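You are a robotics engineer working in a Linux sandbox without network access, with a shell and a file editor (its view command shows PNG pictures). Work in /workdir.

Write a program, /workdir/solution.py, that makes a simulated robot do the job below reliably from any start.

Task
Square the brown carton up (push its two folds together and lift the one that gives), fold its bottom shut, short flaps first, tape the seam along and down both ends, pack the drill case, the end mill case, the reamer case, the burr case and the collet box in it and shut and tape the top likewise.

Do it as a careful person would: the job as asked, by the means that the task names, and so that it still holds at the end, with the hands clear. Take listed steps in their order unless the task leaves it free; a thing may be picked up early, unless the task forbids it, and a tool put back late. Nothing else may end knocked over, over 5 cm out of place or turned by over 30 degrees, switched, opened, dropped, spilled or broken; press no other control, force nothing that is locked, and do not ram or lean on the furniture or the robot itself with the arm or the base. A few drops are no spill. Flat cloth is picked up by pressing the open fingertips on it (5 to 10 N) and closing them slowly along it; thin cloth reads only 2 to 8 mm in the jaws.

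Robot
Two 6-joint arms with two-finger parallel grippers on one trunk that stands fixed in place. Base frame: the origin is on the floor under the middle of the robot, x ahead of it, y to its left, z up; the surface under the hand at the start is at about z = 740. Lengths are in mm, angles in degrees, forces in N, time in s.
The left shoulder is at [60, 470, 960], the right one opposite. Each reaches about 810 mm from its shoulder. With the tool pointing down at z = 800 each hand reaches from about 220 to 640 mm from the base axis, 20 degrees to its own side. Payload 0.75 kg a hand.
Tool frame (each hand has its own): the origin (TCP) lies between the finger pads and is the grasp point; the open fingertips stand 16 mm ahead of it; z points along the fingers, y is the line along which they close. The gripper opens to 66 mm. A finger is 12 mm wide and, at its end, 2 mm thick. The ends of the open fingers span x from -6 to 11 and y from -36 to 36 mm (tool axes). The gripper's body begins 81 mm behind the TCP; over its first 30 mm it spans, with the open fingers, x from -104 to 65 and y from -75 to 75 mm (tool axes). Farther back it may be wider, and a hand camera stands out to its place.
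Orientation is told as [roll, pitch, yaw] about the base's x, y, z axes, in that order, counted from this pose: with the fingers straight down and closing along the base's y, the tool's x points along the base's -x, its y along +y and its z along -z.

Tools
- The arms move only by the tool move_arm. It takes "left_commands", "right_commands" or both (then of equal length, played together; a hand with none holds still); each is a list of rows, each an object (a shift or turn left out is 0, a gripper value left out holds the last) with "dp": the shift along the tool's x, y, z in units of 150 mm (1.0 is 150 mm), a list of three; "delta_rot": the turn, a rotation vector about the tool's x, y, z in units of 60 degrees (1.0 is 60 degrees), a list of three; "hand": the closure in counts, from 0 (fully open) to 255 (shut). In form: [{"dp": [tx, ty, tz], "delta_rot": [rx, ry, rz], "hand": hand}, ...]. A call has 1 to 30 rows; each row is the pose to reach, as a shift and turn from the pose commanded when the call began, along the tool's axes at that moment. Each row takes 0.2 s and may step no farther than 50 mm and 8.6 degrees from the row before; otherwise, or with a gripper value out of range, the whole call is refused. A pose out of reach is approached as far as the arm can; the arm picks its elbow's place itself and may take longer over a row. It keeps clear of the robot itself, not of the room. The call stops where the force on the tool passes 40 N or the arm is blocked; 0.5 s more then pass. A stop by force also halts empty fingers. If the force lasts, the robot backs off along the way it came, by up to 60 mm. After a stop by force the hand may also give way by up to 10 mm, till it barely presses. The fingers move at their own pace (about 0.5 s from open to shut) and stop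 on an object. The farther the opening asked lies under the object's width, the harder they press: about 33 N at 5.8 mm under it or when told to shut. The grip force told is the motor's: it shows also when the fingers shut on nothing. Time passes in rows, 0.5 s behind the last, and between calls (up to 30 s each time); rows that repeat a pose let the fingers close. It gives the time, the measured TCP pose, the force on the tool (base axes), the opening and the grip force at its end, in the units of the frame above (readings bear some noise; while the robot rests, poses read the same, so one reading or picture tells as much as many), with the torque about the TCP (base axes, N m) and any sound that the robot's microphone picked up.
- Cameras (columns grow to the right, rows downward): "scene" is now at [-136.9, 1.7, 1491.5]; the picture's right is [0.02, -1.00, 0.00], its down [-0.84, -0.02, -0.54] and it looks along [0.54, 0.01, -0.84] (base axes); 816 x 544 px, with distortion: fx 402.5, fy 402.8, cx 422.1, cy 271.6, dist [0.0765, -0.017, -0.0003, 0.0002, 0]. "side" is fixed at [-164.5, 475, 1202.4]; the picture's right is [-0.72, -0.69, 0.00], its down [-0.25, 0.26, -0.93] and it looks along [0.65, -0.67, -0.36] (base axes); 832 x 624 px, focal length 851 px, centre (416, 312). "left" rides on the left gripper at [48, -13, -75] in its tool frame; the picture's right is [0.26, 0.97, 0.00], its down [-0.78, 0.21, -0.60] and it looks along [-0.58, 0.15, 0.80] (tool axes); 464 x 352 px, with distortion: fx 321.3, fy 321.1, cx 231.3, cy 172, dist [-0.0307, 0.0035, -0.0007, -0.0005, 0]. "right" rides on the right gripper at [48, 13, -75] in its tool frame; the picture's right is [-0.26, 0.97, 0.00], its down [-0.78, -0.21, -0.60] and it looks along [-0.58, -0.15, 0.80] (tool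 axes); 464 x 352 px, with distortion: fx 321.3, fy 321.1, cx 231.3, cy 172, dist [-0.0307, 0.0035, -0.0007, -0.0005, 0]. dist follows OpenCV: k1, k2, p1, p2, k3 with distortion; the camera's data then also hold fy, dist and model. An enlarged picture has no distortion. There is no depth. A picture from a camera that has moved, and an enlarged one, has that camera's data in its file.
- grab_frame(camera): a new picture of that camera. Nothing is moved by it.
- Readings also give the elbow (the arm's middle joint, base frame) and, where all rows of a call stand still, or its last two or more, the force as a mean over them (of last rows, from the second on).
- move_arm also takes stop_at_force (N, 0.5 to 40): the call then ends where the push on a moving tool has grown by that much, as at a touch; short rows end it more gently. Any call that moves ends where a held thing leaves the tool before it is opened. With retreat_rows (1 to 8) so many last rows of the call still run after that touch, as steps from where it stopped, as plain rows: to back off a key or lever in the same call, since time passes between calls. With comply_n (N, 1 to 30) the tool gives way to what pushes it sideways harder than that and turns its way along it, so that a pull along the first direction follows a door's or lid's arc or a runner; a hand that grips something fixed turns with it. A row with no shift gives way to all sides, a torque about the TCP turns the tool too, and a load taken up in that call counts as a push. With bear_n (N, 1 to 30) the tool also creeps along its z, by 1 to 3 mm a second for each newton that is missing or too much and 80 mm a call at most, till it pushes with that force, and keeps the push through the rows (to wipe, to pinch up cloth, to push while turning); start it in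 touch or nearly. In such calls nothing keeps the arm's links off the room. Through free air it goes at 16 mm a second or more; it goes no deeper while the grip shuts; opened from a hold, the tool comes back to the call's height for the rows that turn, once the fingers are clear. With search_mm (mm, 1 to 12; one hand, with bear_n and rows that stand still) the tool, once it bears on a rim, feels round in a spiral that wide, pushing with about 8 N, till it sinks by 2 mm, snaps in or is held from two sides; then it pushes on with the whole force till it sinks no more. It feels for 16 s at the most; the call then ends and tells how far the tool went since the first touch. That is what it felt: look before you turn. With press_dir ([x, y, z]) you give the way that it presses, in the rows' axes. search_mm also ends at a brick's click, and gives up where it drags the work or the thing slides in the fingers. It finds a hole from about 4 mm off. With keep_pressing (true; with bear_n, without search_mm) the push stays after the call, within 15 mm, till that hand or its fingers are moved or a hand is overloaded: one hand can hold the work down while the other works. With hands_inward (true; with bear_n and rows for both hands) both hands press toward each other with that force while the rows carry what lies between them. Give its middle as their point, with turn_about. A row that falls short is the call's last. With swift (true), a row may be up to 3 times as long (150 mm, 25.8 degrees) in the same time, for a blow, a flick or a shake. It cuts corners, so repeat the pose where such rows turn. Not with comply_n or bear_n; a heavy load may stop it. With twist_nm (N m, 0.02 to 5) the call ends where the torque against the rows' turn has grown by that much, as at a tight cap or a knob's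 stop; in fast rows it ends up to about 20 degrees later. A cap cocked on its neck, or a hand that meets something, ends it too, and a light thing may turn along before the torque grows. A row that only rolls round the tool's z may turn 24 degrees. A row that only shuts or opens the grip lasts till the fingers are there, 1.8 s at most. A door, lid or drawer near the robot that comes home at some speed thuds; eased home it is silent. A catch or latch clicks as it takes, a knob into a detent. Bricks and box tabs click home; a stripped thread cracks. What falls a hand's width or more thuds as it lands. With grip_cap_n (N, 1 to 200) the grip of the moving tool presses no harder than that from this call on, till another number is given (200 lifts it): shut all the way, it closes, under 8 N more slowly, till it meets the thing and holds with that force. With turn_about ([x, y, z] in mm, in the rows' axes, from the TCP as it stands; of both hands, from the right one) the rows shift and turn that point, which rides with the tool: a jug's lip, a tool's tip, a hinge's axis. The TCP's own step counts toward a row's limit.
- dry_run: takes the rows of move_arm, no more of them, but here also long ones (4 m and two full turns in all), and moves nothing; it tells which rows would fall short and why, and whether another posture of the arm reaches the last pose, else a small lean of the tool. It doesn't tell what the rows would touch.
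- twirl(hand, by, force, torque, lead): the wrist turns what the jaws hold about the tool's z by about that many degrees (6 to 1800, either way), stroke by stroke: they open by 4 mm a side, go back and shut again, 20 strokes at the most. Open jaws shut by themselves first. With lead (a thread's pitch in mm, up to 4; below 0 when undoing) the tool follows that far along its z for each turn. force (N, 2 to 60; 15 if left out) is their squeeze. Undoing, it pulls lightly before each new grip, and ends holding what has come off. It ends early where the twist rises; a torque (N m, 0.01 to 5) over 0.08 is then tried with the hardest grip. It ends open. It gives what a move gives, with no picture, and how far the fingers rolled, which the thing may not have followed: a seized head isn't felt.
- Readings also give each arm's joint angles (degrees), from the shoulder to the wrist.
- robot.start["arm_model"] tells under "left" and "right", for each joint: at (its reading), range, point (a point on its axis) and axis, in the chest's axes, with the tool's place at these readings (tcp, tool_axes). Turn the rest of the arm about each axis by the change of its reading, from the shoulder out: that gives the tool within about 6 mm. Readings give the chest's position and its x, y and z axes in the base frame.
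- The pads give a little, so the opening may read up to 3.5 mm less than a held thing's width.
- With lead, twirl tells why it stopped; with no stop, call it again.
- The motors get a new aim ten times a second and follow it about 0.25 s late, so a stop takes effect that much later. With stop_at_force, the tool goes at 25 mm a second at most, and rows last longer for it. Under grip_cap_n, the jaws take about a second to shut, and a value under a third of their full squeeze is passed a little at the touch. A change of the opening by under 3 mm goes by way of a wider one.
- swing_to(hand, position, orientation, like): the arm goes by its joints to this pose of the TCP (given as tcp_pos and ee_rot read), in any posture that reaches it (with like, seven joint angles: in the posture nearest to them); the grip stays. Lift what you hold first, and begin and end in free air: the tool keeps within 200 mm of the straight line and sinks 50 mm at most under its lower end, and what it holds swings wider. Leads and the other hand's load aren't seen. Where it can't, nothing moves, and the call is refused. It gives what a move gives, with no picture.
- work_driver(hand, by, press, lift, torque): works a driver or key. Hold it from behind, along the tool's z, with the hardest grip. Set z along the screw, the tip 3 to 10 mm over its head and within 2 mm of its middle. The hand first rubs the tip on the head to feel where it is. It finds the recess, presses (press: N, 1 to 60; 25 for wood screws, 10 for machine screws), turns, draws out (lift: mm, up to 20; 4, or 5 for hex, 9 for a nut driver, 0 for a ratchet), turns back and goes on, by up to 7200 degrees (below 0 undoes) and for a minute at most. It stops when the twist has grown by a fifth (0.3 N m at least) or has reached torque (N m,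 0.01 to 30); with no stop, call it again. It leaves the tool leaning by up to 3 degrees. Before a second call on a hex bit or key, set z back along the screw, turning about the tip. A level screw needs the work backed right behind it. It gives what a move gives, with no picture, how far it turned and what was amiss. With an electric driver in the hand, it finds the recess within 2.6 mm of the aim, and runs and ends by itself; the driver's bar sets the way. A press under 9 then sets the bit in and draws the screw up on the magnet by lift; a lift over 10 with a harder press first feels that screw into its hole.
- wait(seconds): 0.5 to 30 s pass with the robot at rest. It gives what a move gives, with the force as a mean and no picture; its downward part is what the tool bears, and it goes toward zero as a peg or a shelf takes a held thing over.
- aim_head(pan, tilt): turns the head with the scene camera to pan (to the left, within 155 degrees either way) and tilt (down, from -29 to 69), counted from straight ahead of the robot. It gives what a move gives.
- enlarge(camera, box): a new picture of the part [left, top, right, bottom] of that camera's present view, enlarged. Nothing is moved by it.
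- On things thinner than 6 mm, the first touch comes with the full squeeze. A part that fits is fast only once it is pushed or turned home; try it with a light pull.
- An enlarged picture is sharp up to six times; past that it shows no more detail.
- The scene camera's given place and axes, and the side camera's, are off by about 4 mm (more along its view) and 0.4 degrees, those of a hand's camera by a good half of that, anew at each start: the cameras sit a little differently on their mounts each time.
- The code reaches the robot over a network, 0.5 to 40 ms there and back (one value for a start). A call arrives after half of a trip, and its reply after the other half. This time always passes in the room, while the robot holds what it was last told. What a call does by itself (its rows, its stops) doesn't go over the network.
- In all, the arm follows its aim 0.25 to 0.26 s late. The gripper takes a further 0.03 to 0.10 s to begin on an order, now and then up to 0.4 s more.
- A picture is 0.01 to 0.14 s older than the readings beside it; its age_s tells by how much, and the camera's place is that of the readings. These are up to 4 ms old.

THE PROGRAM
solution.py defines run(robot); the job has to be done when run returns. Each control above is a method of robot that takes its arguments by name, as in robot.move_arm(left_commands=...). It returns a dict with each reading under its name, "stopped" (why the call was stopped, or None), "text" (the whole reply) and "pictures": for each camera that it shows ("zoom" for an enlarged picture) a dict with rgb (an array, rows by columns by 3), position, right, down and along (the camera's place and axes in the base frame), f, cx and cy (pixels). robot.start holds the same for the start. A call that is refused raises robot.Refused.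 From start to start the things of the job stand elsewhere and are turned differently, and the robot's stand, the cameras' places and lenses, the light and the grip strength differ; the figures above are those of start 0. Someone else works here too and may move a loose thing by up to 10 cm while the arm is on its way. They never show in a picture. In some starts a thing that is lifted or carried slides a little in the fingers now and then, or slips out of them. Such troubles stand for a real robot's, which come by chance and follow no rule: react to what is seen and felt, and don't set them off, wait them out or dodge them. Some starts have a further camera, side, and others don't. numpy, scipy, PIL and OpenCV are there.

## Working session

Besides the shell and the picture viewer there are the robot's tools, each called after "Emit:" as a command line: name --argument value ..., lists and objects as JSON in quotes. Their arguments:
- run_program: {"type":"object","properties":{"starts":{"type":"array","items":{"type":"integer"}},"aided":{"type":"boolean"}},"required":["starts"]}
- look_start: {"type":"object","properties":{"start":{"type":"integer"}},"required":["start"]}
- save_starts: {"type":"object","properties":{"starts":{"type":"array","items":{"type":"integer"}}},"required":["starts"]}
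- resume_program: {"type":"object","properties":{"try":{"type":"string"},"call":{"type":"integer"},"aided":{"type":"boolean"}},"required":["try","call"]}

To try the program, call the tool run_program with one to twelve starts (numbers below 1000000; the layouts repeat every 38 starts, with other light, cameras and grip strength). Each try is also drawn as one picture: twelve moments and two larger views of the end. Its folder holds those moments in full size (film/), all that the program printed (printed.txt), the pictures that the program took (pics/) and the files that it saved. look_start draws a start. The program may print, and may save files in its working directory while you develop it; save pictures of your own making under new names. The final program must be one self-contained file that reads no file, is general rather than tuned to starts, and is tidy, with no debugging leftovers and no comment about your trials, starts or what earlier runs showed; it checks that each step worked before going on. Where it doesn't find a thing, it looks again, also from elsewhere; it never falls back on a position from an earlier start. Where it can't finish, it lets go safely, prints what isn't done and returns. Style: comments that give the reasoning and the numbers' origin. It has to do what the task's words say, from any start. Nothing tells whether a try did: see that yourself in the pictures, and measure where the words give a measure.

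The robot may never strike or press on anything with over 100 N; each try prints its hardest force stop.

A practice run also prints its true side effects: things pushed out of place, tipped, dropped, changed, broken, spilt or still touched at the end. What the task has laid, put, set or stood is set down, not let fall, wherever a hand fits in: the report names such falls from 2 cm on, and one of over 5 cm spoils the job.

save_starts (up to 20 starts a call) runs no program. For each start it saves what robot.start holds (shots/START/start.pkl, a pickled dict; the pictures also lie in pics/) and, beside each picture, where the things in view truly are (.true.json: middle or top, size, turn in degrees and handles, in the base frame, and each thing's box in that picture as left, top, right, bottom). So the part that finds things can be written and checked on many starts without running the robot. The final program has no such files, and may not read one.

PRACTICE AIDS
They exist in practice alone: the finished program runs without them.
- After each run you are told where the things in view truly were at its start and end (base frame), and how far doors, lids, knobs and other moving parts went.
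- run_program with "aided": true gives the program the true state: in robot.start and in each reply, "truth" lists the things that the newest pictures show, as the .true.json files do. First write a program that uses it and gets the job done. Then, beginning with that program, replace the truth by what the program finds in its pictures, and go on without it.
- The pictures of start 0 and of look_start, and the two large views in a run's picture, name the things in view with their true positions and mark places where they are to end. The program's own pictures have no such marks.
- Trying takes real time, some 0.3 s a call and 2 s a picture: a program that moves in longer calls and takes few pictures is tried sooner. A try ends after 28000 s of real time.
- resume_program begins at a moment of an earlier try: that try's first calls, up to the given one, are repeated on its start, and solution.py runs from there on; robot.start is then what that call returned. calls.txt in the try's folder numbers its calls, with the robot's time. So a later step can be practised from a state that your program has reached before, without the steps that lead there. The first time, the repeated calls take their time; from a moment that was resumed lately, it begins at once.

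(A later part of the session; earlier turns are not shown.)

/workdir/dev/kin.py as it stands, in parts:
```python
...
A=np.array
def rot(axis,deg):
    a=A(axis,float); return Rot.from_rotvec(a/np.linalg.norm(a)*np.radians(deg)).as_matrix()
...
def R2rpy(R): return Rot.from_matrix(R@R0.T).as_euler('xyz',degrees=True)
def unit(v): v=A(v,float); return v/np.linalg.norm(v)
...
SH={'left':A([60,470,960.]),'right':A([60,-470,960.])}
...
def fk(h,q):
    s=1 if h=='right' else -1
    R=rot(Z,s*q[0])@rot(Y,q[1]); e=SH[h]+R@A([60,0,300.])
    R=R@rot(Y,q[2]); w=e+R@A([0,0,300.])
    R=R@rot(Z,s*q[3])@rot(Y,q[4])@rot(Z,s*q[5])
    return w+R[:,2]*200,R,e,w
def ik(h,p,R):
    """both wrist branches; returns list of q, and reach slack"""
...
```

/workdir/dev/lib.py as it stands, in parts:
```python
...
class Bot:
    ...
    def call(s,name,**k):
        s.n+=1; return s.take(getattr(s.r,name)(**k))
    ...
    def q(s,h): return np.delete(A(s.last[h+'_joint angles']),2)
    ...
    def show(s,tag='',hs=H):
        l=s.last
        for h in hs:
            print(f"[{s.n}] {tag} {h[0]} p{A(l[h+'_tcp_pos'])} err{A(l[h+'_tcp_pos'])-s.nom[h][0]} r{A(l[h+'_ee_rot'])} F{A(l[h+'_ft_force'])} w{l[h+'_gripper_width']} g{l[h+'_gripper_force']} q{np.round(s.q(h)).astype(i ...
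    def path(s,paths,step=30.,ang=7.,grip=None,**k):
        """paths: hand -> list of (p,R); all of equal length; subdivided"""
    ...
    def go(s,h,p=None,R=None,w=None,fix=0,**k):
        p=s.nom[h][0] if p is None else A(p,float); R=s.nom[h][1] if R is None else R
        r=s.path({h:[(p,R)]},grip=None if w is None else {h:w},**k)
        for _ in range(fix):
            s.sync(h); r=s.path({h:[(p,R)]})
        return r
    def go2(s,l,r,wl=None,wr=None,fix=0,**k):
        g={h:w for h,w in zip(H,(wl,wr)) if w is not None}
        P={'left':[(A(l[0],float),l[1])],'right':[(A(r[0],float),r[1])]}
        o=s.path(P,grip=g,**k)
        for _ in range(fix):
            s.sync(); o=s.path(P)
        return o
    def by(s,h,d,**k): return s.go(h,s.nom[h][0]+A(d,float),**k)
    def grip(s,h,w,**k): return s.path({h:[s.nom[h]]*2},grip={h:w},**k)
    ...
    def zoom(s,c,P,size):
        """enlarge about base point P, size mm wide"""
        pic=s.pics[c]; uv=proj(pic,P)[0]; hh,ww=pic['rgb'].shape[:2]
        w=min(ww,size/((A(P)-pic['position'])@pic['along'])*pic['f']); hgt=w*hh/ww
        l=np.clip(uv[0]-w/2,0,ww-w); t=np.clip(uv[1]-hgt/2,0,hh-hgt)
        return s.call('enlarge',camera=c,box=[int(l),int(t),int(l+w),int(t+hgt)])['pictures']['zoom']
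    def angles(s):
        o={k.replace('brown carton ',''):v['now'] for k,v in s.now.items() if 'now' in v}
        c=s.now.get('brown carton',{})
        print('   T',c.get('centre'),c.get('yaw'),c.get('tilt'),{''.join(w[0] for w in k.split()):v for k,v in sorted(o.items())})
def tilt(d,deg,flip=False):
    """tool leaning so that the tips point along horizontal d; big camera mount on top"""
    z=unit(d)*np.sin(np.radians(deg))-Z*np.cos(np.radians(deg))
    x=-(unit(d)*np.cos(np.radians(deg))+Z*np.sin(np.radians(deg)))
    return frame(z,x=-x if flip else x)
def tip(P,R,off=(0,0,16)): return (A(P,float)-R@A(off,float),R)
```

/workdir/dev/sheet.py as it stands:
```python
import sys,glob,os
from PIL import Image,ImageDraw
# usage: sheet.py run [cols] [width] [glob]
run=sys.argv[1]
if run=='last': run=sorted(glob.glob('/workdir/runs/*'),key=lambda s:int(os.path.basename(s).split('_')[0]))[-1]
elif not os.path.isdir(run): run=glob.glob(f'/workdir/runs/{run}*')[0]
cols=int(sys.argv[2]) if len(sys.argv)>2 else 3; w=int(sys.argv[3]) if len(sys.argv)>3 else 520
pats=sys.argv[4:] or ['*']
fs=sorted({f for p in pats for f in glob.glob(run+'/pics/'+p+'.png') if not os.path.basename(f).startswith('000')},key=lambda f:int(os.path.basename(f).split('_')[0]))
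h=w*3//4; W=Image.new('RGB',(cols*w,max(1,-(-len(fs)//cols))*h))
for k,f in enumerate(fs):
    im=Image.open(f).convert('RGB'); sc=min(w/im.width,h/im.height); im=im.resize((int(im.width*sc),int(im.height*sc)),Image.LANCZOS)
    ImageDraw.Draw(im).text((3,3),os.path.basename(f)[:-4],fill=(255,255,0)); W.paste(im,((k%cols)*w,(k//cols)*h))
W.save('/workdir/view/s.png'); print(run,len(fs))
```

View /workdir/view/all0.png

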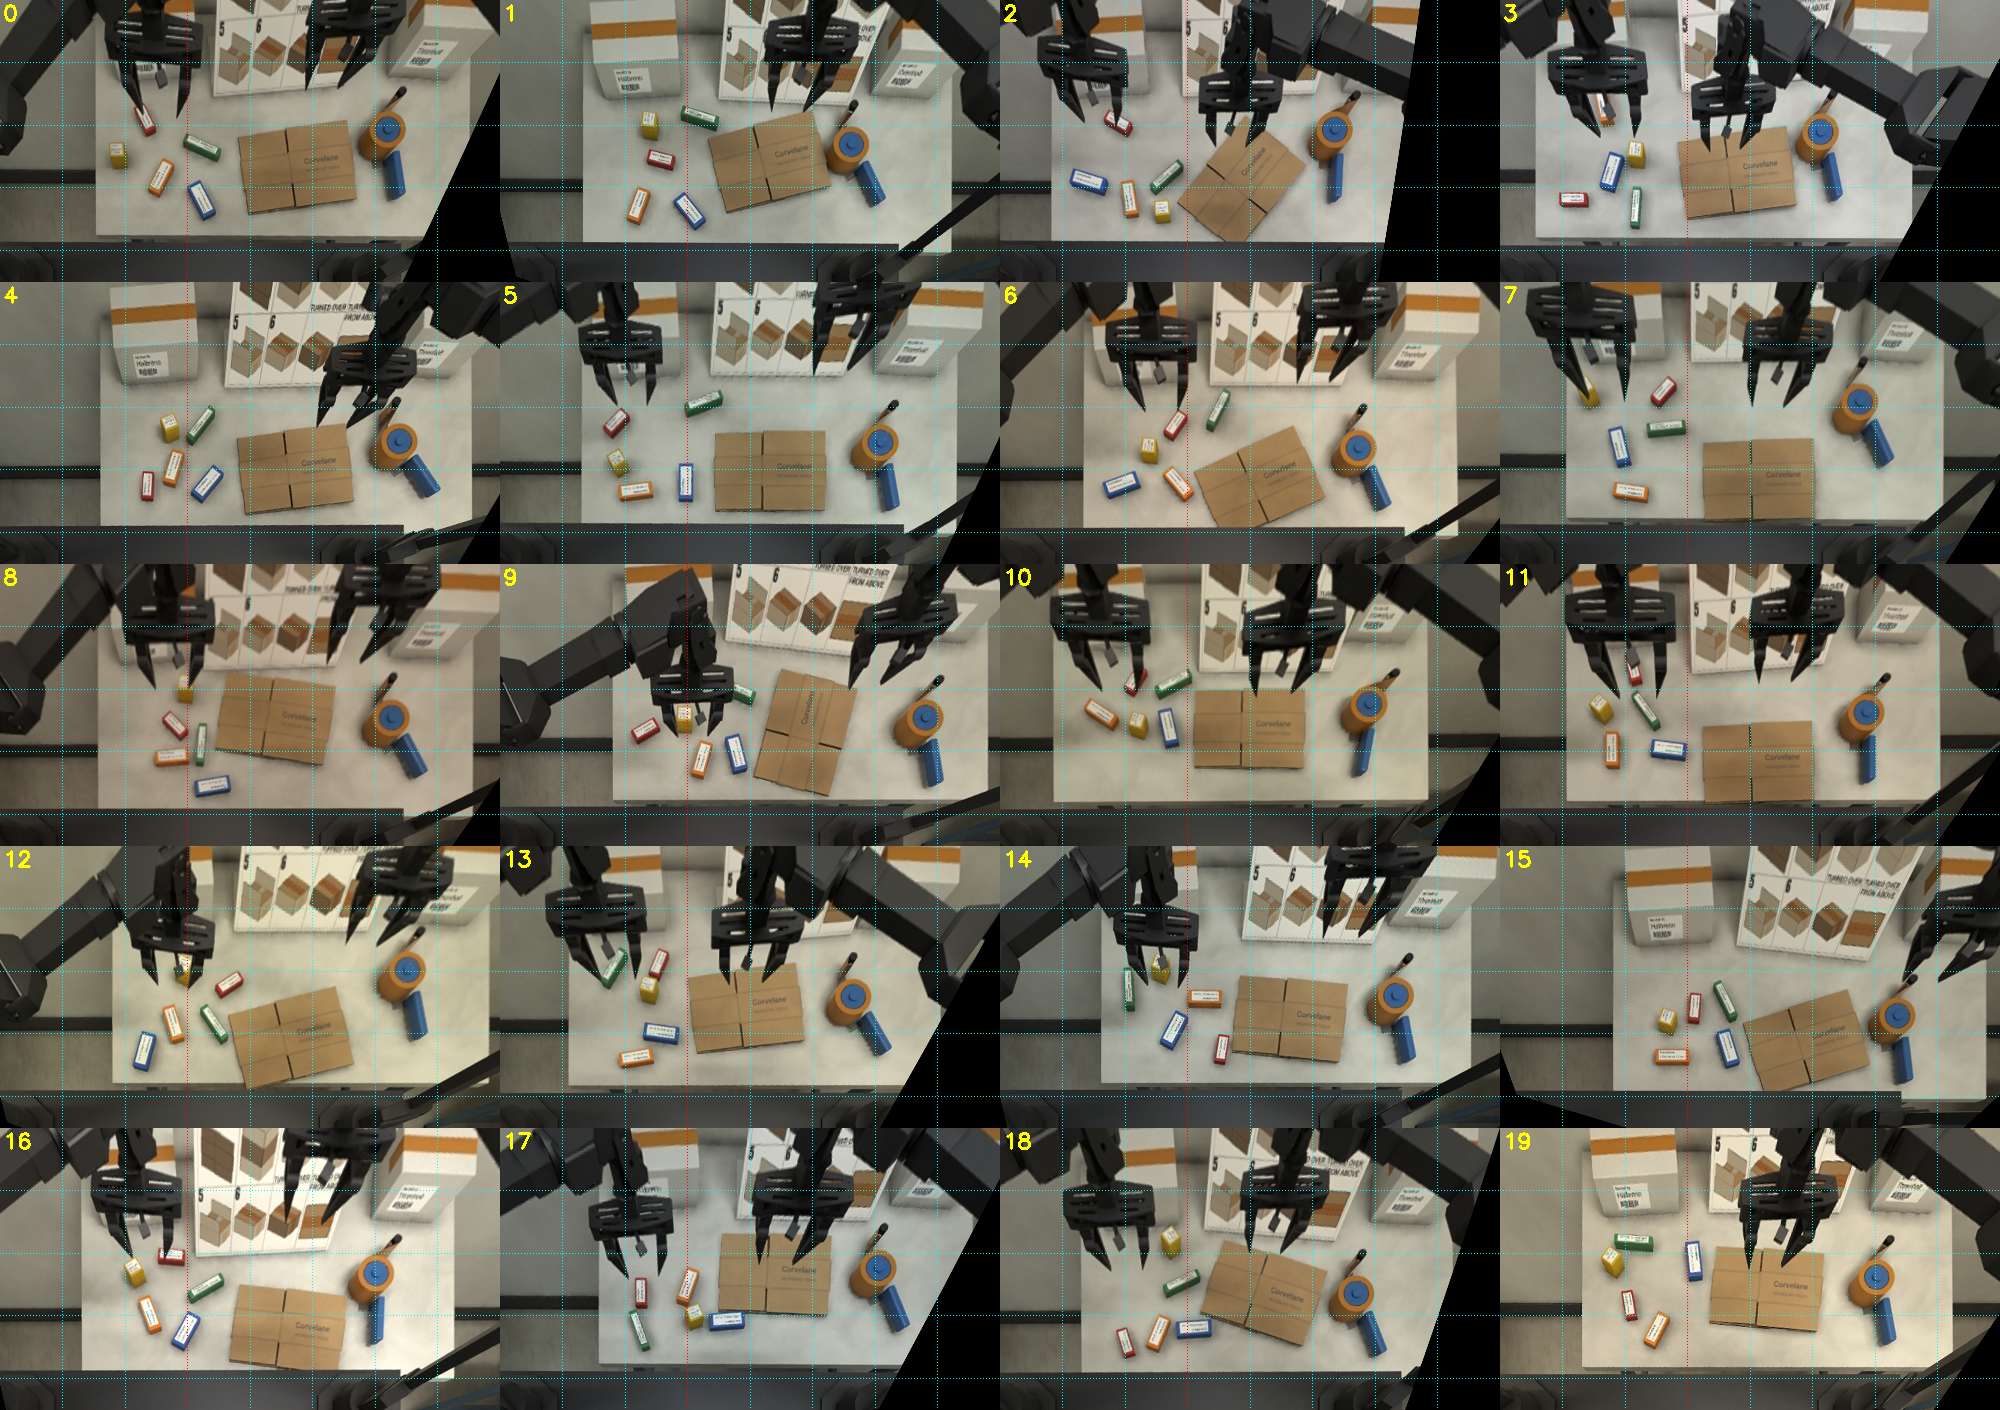

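View /workdir/view/all1.png

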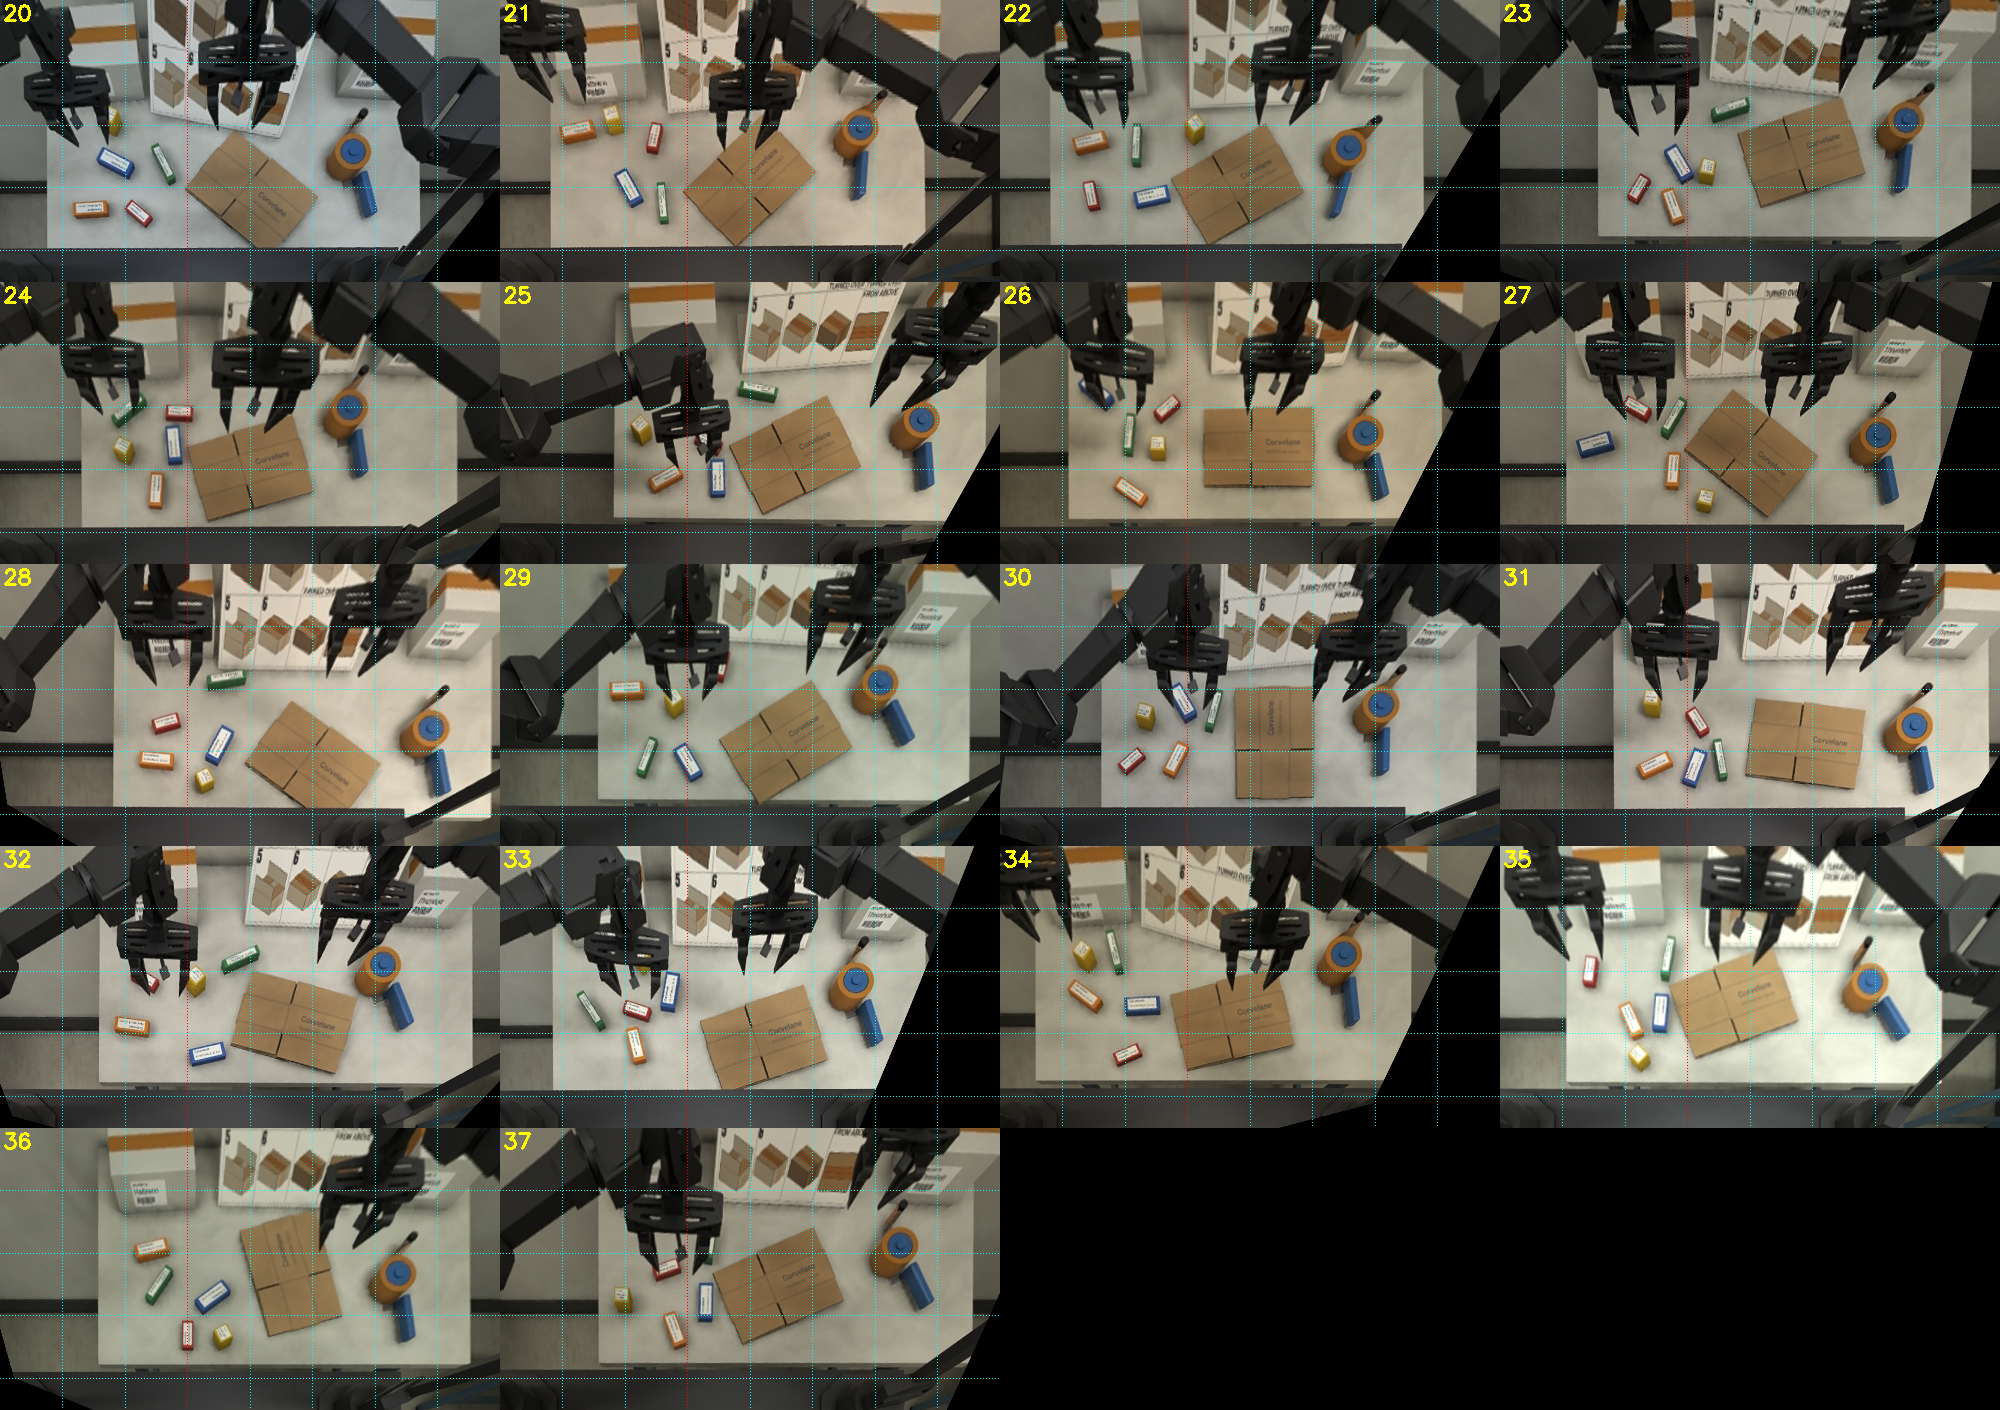

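```bash
cd /workdir; cat >> dev/lib.py <<'E'
def dev(fn):
    """run fn(b) with its printing sent to a file, so that long logs are not cut"""
    def run(robot):
        import contextlib,traceback
        with open('/workdir/view/log.txt','w') as f, contextlib.redirect_stdout(f):
            try: fn(Bot(robot))
            except Exception: traceback.print_exc(file=f)
    return run
E
cat > solution.py <<'E'
import sys,os; sys.path.insert(0,'/workdir/dev')
from lib import *
@dev
def run(b):
    c=A([360,-145,740.]); bb=rot(Z,-88)@X
    L=c-102*bb; M=c+100*bb; Rr=c+252*bb
    RL=tilt(bb,25); RR=tilt(-bb,22); o=(-6,0,16)
    V=lambda:(b.zoom('scene',c+80*bb+50*Z,600),b.angles())
    b.go2(tip(L-20*bb+80*Z,RL,o),tip(Rr+20*bb+80*Z,RR,o),wl=50,wr=50,fix=1)
    b.go2(tip(L-20*bb+15*Z,RL,o),tip(Rr+20*bb+15*Z,RR,o),fix=1); b.show()
    b.go2(tip(L-20*bb+2*Z,RL,o),tip(Rr+20*bb+4*Z,RR,o),step=5); b.show()
    for k in (5,20):
        b.go2(tip(L+k*bb+2*Z,RL,o),tip(Rr-k*bb+4*Z,RR,o),step=8); b.show(); V()
    for ph in (10,20,35,50,70,90,110):
        P=M+152*(bb*np.cos(np.radians(ph))+Z*np.sin(np.radians(ph)))
        d=unit(P-L)
        b.go2(tip(L+20*bb+2*Z,tilt(bb,25+ph/6),o),tip(P-20*d+4*Z,tilt(-bb,22+ph/4),o),step=8); b.show(); V()
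E
```

```text
(no output)
```

Emit:
run_program --starts '[7]' --aided true

```text
start 7: the program ran to its end; ended at 23 s after 23 calls; force stops 1, the hardest at 40 N; side effects: none; picture: runs/008_start7/film.png
truly, at the start (base frame, mm): brown carton middle [360.0, -145.0, 742.0], turned -88.0 degrees; drill case middle [458.0, 216.0, 751.0], turned 14.0 degrees; brown carton inside top [318.0, -146.0, 818.0], turned -88.0 degrees; end mill case middle [317.0, 180.0, 752.0], turned 82.0 degrees; reamer case middle [515.0, 71.0, 753.0], turned -84.0 degrees; burr case middle [631.0, 80.0, 750.0], turned -41.0 degrees; collet box middle [612.0, 310.0, 764.0], turned -148.0 degrees; brown carton left wall middle [359.0, -119.0, 748.0], turned to 2.0 degrees (shut 90.0, open 0.0); brown carton left top flap middle [442.0, -117.0, 748.0], turned to 0.0 degrees (shut 90.0, open 0.0); brown carton front top flap middle [446.0, -142.0, 742.0], turned to 0.0 degrees (shut 90.0, open 0.0); brown carton left bottom flap middle [277.0, -122.0, 748.0], turned to 0.0 degrees (shut 90.0, open 0.0); brown carton back wall middle [364.0, -294.0, 751.0], turned to 178.0 degrees (shut 90.0, open 0.0); brown carton front bottom flap middle [274.0, -147.0, 742.0], turned to 0.0 degrees (shut 90.0, open 0.0); brown carton back top flap middle [450.0, -292.0, 751.0], turned to 0.0 degrees (shut 90.0, open 0.0); brown carton back bottom flap middle [278.0, -297.0, 751.0], turned to 0.0 degrees (shut 90.0, open 0.0); blue tape gun middle [534.0, -526.0, 769.0], turned 25.0 degrees
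truly, at the end (base frame, mm): brown carton middle [353.0, -157.0, 742.0], turned -87.0 degrees; drill case middle [458.0, 216.0, 751.0], turned 14.0 degrees; brown carton inside top [311.0, -159.0, 818.0], turned -87.0 degrees; end mill case middle [317.0, 180.0, 752.0], turned 82.0 degrees; reamer case middle [515.0, 71.0, 753.0], turned -84.0 degrees; burr case middle [631.0, 80.0, 750.0], turned -41.0 degrees; collet box middle [612.0, 310.0, 764.0], turned -148.0 degrees; brown carton left wall middle [352.0, -132.0, 748.0], turned to 2.0 degrees (shut 90.0, open 0.0); brown carton left top flap middle [435.0, -128.0, 748.0], turned to 0.0 degrees (shut 90.0, open 0.0); brown carton front top flap middle [440.0, -153.0, 742.0], turned to 0.0 degrees (shut 90.0, open 0.0); brown carton left bottom flap middle [270.0, -136.0, 748.0], turned to 0.0 degrees (shut 90.0, open 0.0); brown carton front bottom flap middle [267.0, -161.0, 742.0], turned to 0.0 degrees (shut 90.0, open 0.0); brown carton back wall middle [360.0, -307.0, 751.0], turned to 178.0 degrees (shut 90.0, open 0.0); brown carton back top flap middle [447.0, -303.0, 751.0], turned to 0.0 degrees (shut 90.0, open 0.0); brown carton back bottom flap middle [274.0, -311.0, 751.0], turned to 0.0 degrees (shut 90.0, open 0.0); blue tape gun middle [534.0, -526.0, 769.0], turned 25.0 degrees
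truly, parts that move: brown carton left wall turns from 90 (shut) to 0 (open) degrees: 2 at the start, 2 to 2 on the way, 2 at the end; brown carton left top flap turns from 90 (shut) to 0 (open) degrees: 0 at the start, 0 to 0 on the way, 0 at the end; brown carton front top flap turns from 90 (shut) to 0 (open) degrees: 0 at the start, 0 to 0 on the way, 0 at the end; brown carton left bottom flap turns from 90 (shut) to 0 (open) degrees: 0 at the start, 0 to 0 on the way, 0 at the end; brown carton back wall turns from 90 (shut) to 0 (open) degrees: 178 at the start, 178 to 178 on the way, 178 at the end; brown carton front bottom flap turns from 90 (shut) to 0 (open) degrees: 0 at the start, 0 to 0 on the way, 0 at the end; brown carton back top flap turns from 90 (shut) to 0 (open) degrees: 0 at the start, 0 to 0 on the way, 0 at the end; brown carton back bottom flap turns from 90 (shut) to 0 (open) degrees: 0 at the start, 0 to 0 on the way, 0 at the end
```

```bash
cd /workdir; python3 dev/sheet.py last 3 500; cut -c1-150 view/log.txt
```

```text
/workdir/runs/008_start7 9
[4]  l p[356.1 -12.9 767.1] err[ 0.8 -2.   0.1] r[  0.  -25.2 -88. ] F[-0.3  0.4  1.3] w49.9 g0.0 q[ 54  45  82  25  34 -53]  
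[4]  r p[ 370.3 -427.7  766.8] err[ 0.4  0.7 -0.8] r[ -0.2 -22.   92.1] F[0.2 0.8 2.3] w50.0 g0.0 q[  -6   22  129   37   38 -129]  
[5]  l p[356.3 -12.  759.5] err[ 1.  -1.1  5.5] r[ -0.2 -25.2 -87.7] F[-5.   6.5 11. ] w49.1 g0.1 q[ 54  46  82  26  34 -54]  
[5]  r p[ 369.3 -427.8  758.2] err[-0.6  0.6  1.6] r[  0.  -22.1  92.1] F[-4.5 -2.7 12.1] w49.1 g0.1 q[  -6   24  129   38   37 -131]  
[6]  l p[370.5 -27.1 759.6] err[14.3  8.8  5.6] r[ -0.3 -25.2 -85.9] F[-4.2  8.3  6.6] w49.7 g0.1 q[ 54  49  75  23  36 -49]  
[6]  r p[ 373.6 -422.   758.4] err[  4.6 -18.6   1.8] r[ -0.2 -21.7  88.7] F[ -3.9 -12.2  17.6] w49.1 g0.0 q[  -5   24  129   40   35 -128]  
   T [360.0, -145.0, 742.0] -88.0 0 {'bbf': 0.0, 'btf': 0.0, 'bw': 178.0, 'fbf': 0.0, 'ftf': 0.0, 'lbf': 0.0, 'ltf': 0.0, 'lw': 2.0, 'rbf': -0.0}
STOP stopped in row 2 (right hand): the force on the tool passed its limit at 40 N (the readings are from after the stop); the commanded pose is now t
[8]  l p[376.8 -39.5 760. ] err[0. 0. 0.] r[ -0.1 -25.2 -85.4] F[-1.5  2.1  5.1] w49.6 g0.0 q[ 54  52  71  21  38 -46] stopped in row 2 (right hand): 
[8]  r p[ 376.1 -409.1  758.2] err[0. 0. 0.] r[ -0.5 -21.6  87.9] F[-0.3 -1.   3.1] w49.8 g0.0 q[  -2   24  129   41   34 -126] stopped in row 2 (righ
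   T [360.0, -145.0, 742.0] -88.0 0 {'bbf': 0.0, 'btf': 0.0, 'bw': 178.0, 'fbf': 0.0, 'ftf': 0.0, 'lbf': 0.0, 'ltf': 0.0, 'lw': 2.0, 'rbf': -0.0}
[10]  l p[366.4 -48.6 760.3] err[9.7 1.9 6.7] r[  0.6 -27.1 -87.4] F[0.7 0.8 1.1] w50.0 g0.8 q[ 55  51  72  24  36 -49]  
[10]  r p[ 367.7 -388.6  777.2] err[-0.7 -1.9 -3.8] r[  0.7 -24.4  91.4] F[ 3.2  0.6 -4.4] w50.1 g0.1 q[   0   21  129   41   39 -126]  
   T [357.0, -147.0, 742.0] -88.0 0 {'bbf': 0.0, 'btf': 0.0, 'bw': 178.0, 'fbf': 0.0, 'ftf': 0.0, 'lbf': 0.0, 'ltf': 0.0, 'lw': 2.0}
[12]  l p[359.3 -54.7 759.6] err[ 2.6 -4.5  6.4] r[  0.7 -29.  -88.4] F[ 4.  -4.6  3.1] w49.9 g0.0 q[ 56  51  73  27  34 -52]  
[12]  r p[ 366.2 -380.9  800.3] err[-2.  -0.4 -4.2] r[  0.6 -26.7  92. ] F[ 1.8  0.6 -3.8] w50.1 g0.1 q[   0   17  129   41   43 -125]  
   T [353.0, -154.0, 742.0] -87.0 0 {'bbf': 0.0, 'btf': 0.0, 'bw': 178.0, 'fbf': 0.0, 'ftf': 0.0, 'lbf': 0.0, 'ltf': 0.0, 'lw': 2.0}
[14]  l p[359.2 -54.2 759.1] err[ 2.5 -4.5  6.4] r[  1.  -31.8 -88.8] F[ 3.9 -5.3  4.7] w49.9 g0.1 q[ 55  50  76  33  31 -59]  
[14]  r p[ 363.7 -365.3  831.2] err[-3.9 -1.9 -5.5] r[  1.4 -30.4  91.3] F[-0.2 -1.2 -4.3] w50.1 g0.0 q[   1   13  129   42   49 -122]  
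   T [353.0, -155.0, 742.0] -87.0 0 {'bbf': 0.0, 'btf': 0.0, 'bw': 178.0, 'fbf': 0.0, 'ftf': 0.0, 'lbf': 0.0, 'ltf': 0.0, 'lw': 2.0}
[16]  l p[359.1 -53.9 758.6] err[ 2.4 -4.6  6.5] r[  0.9 -34.  -88.7] F[ 4.1 -5.2  3.4] w49.9 g0.0 q[ 54  50  77  39  29 -65]  
[16]  r p[ 363.2 -340.8  856.7] err[-3.5 -2.8 -6.3] r[  1.4 -34.2  91.2] F[ 0.2  0.2 -3.6] w50.1 g0.0 q[   3   10  128   45   52 -120]  
   T [353.0, -156.0, 742.0] -87.0 0 {'bbf': 0.0, 'btf': 0.0, 'bw': 178.0, 'fbf': 0.0, 'ftf': 0.0, 'lbf': 0.0, 'ltf': 0.0, 'lw': 2.0}
[18]  l p[359.1 -53.2 757.2] err[ 2.5 -4.5  5.9] r[  0.9 -37.4 -88.9] F[ 3.1 -4.6  3.4] w49.7 g0.1 q[ 54  50  80  50  26 -76]  
[18]  r p[ 362.4 -297.7  878.4] err[-2.8 -3.4 -7.2] r[  1.1 -38.8  91.4] F[ 0.8  0.5 -3.6] w50.1 g0.0 q[   9    8  127   51   53 -118]  
   T [353.0, -157.0, 742.0] -87.0 0 {'bbf': 0.0, 'btf': 0.0, 'bw': 178.0, 'fbf': 0.0, 'ftf': 0.0, 'lbf': 0.0, 'ltf': 0.0, 'lw': 2.0}
[20]  l p[359.2 -51.6 755.9] err[ 2.6 -3.4  5.5] r[  0.5 -40.5 -88.4] F[ 1.4 -0.3  4.4] w49.8 g0.1 q[ 53  50  82  60  25 -86]  
[20]  r p[ 361.1 -247.5  890.4] err[-2.4 -3.  -0.8] r[  0.2 -43.8  91.9] F[-3.6 -0.3  2.2] w50.1 g0.1 q[  15    9  126   59   52 -118]  
   T [353.0, -157.0, 742.0] -87.0 0 {'bbf': 0.0, 'btf': 0.0, 'bw': 178.0, 'fbf': 0.0, 'ftf': 0.0, 'lbf': 0.0, 'ltf': 0.0, 'lw': 2.0}
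[22]  l p[357.9 -52.  755.7] err[ 1.3 -4.3  6.2] r[  0.6 -43.8 -88.6] F[ 1.3 -1.3  0.4] w49.9 g0.2 q[ 53  50  84  72  25 -98]  
[22]  r p[ 359.9 -198.   877.7] err[-1.8 -3.4 -1.2] r[  0.2 -48.9  92.1] F[-3.8 -1.8  1.5] w50.1 g0.0 q[  22   14  125   71   49 -124]  
   T [353.0, -157.0, 742.0] -87.0 0 {'bbf': 0.0, 'btf': 0.0, 'bw': 178.0, 'fbf': 0.0, 'ftf': 0.0, 'lbf': 0.0, 'ltf': 0.0, 'lw': 2.0}
```

View /workdir/view/s.png

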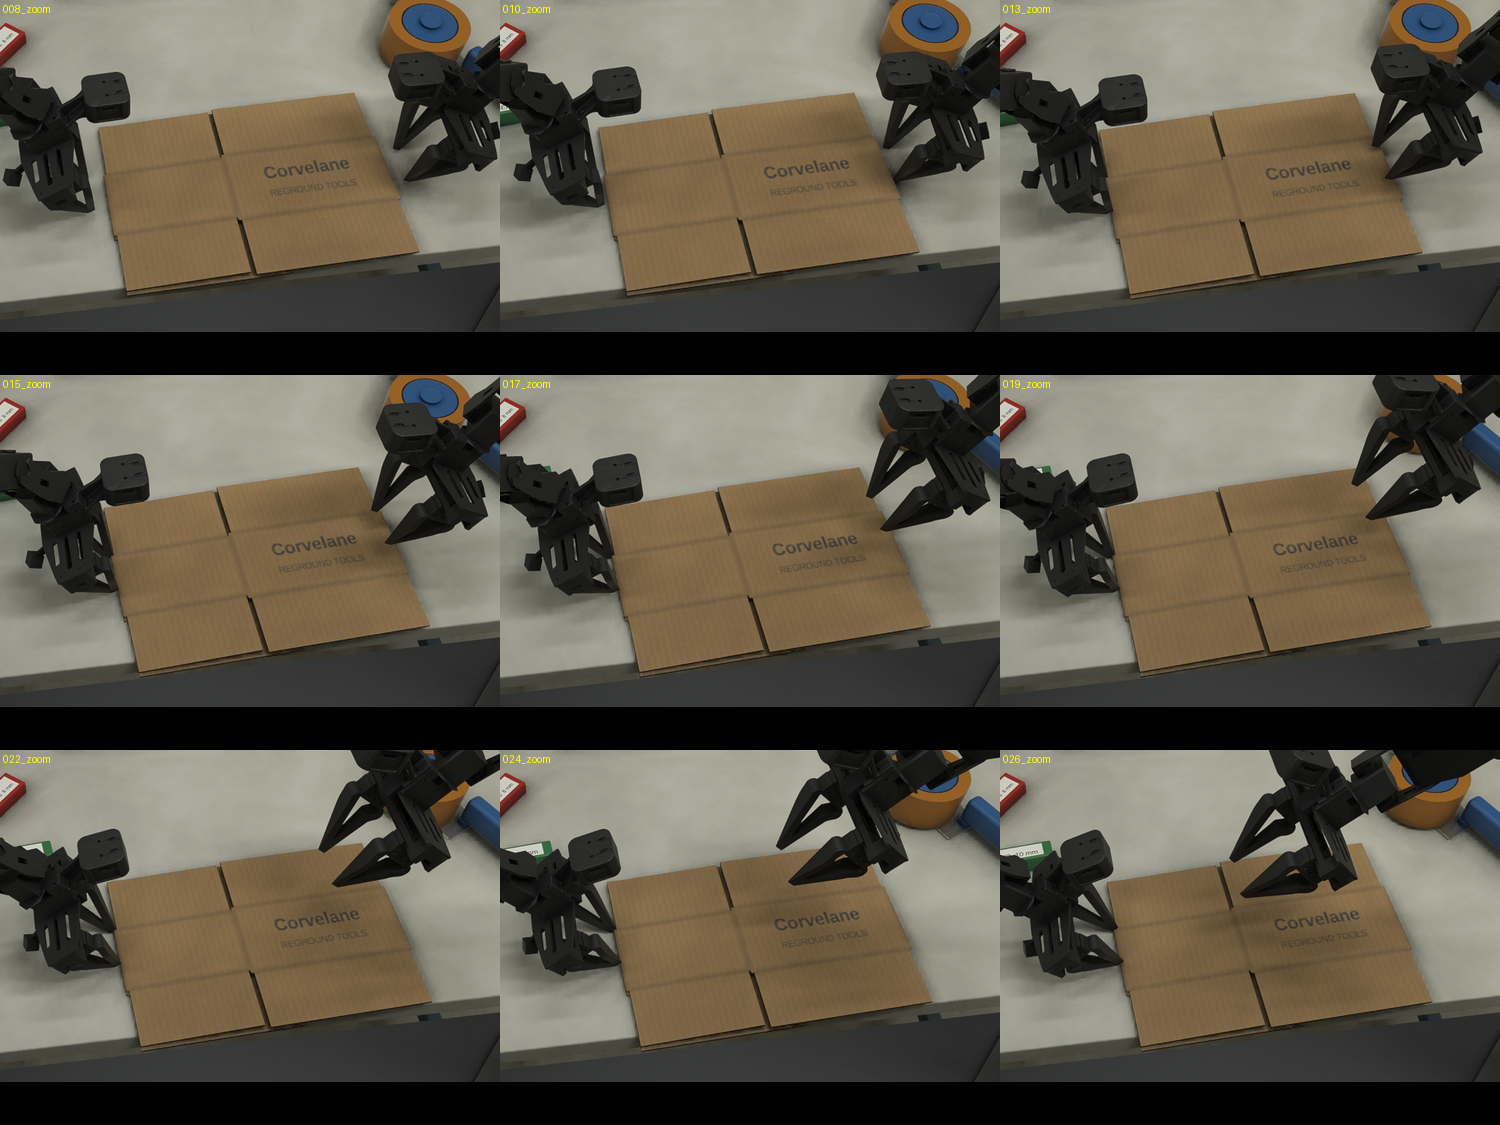

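```bash
cd /workdir; cat >> dev/kin.py <<'E'
def jac(h,q):
    s=1 if h=='right' else -1
    p,R,e,w=fk(h,q); R1=rot(Z,s*q[0]); R3=R1@rot(Y,q[1]+q[2]); R4=R3@rot(Z,s*q[3])
    ax=[s*Z,R1[:,1],R1[:,1],s*R3[:,2],R4[:,1],s*R[:,2]]; pt=[SH[h],SH[h],e,w,w,w]
    return np.column_stack([np.r_[np.cross(a,(p-o)/1000),a] for a,o in zip(ax,pt)])
def ikn(h,p,R,q):
    qs,sl=ik(h,p,R); return min(qs,key=lambda x:np.abs(x-q).sum())
E
cat > solution.py <<'E'
import sys,os; sys.path.insert(0,'/workdir/dev')
from lib import *
import pickle
@dev
def run(b):
    D=[]; rng=np.random.default_rng(1); h='right'
    def sw(p,R):
        r=b.call('swing_to',hand=h,position=list(map(float,p)),orientation=R2rpy(R).tolist()); b.nom[h]=(A(p,float),R); log()
    def log():
        l=b.last; D.append((b.q(h),ikn(h,*b.nom[h],b.q(h)),A(l[h+'_ft_force']),A(l[h+'_torque'])))
    sw((400,-300,900),tilt(Y,15)); print(b.last['text'])
    for i in range(24):
        b.go(h,A([400,-300,900])+rng.uniform(-80,80,3),rot(rng.normal(size=3),15)@tilt(Y,15)); log()
    b.grip(h,0)
    b.go(h,(560,-300,800),tilt(X,10))
    b.go(h,(560,-300,750),step=8); log()
    for d in ((0,0,-8),(0,15,0),(0,15,0),(0,-30,0),(0,-20,0),(0,20,0),(5,0,0),(-10,0,0),(5,0,0)):
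        b.by(h,d,step=8); log(); b.show(hs=[h])
    for ax in (X,-X,Y,-Y,Z,-Z):
        b.go(h,R=rot(ax,8)@b.nom[h][1]); log()
    pickle.dump(D,open('/workdir/view/id.pkl','wb'))
    b.go(h,(560,-300,800)); r=b.go(h,(560,-300,700),stop_at_force=4); print(r['text'])
    r=b.go(h,(560,-270,b.nom[h][0][2]),bear_n=2,step=5); print(r['text'])
E
```

```text
(no output)
```

Emit:
run_program --starts '[7]'

```text
start 7: the program ran to its end; ended at 64 s after 46 calls; force stops 1, the hardest at 44 N; side effects: none; picture: runs/009_start7/film.png
truly, at the start (base frame, mm): brown carton middle [360.0, -145.0, 742.0], turned -88.0 degrees; drill case middle [458.0, 216.0, 751.0], turned 14.0 degrees; brown carton inside top [318.0, -146.0, 818.0], turned -88.0 degrees; end mill case middle [317.0, 180.0, 752.0], turned 82.0 degrees; reamer case middle [515.0, 71.0, 753.0], turned -84.0 degrees; burr case middle [631.0, 80.0, 750.0], turned -41.0 degrees; collet box middle [612.0, 310.0, 764.0], turned -148.0 degrees; brown carton left wall middle [359.0, -119.0, 748.0], turned to 2.0 degrees (shut 90.0, open 0.0); brown carton left top flap middle [442.0, -117.0, 748.0], turned to 0.0 degrees (shut 90.0, open 0.0); brown carton front top flap middle [446.0, -142.0, 742.0], turned to 0.0 degrees (shut 90.0, open 0.0); brown carton left bottom flap middle [277.0, -122.0, 748.0], turned to 0.0 degrees (shut 90.0, open 0.0); brown carton back wall middle [364.0, -294.0, 751.0], turned to 178.0 degrees (shut 90.0, open 0.0); brown carton front bottom flap middle [274.0, -147.0, 742.0], turned to 0.0 degrees (shut 90.0, open 0.0); brown carton back top flap middle [450.0, -292.0, 751.0], turned to 0.0 degrees (shut 90.0, open 0.0); brown carton back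 bottom flap middle [278.0, -297.0, 751.0], turned to 0.0 degrees (shut 90.0, open 0.0); blue tape gun middle [534.0, -526.0, 769.0], turned 25.0 degrees
truly, at the end (base frame, mm): brown carton middle [360.0, -145.0, 742.0], turned -88.0 degrees; drill case middle [458.0, 216.0, 751.0], turned 14.0 degrees; brown carton inside top [318.0, -146.0, 818.0], turned -88.0 degrees; end mill case middle [317.0, 180.0, 752.0], turned 82.0 degrees; reamer case middle [515.0, 71.0, 753.0], turned -84.0 degrees; burr case middle [631.0, 80.0, 750.0], turned -41.0 degrees; collet box middle [612.0, 310.0, 764.0], turned -148.0 degrees; brown carton back top flap middle [450.0, -292.0, 751.0], turned to 0.0 degrees (shut 90.0, open 0.0); brown carton front top flap middle [446.0, -142.0, 742.0], turned to 0.0 degrees (shut 90.0, open 0.0); brown carton left top flap middle [442.0, -117.0, 748.0], turned to 0.0 degrees (shut 90.0, open 0.0); brown carton back wall middle [364.0, -294.0, 751.0], turned to 178.0 degrees (shut 90.0, open 0.0); blue tape gun middle [534.0, -526.0, 769.0], turned 25.0 degrees; brown carton left wall middle [359.0, -119.0, 748.0], turned to 2.0 degrees (shut 90.0, open 0.0); leaflet middle [833.0, -213.0, 873.0], turned -89.0 degrees; brown carton back bottom flap middle [278.0, -297.0, 751.0], turned to 0.0 degrees (shut 90.0, open 0.0); brown carton front bottom flap middle [274.0, -147.0, 742.0], turned to 0.0 degrees (shut 90.0, open 0.0)
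truly, parts that move: brown carton left wall turns from 90 (shut) to 0 (open) degrees: 2 at the start, 2 to 2 on the way, 2 at the end; brown carton left top flap turns from 90 (shut) to 0 (open) degrees: 0 at the start, 0 to 0 on the way, 0 at the end; brown carton front top flap turns from 90 (shut) to 0 (open) degrees: 0 at the start, 0 to 0 on the way, 0 at the end; brown carton left bottom flap turns from 90 (shut) to 0 (open) degrees: 0 at the start, 0 to 0 on the way, 0 at the end; brown carton back wall turns from 90 (shut) to 0 (open) degrees: 178 at the start, 178 to 178 on the way, 178 at the end; brown carton front bottom flap turns from 90 (shut) to 0 (open) degrees: 0 at the start, 0 to 0 on the way, 0 at the end; brown carton back top flap turns from 90 (shut) to 0 (open) degrees: 0 at the start, 0 to 0 on the way, 0 at the end; brown carton back bottom flap turns from 90 (shut) to 0 (open) degrees: 0 at the start, 0 to 0 on the way, 0 at the end
```

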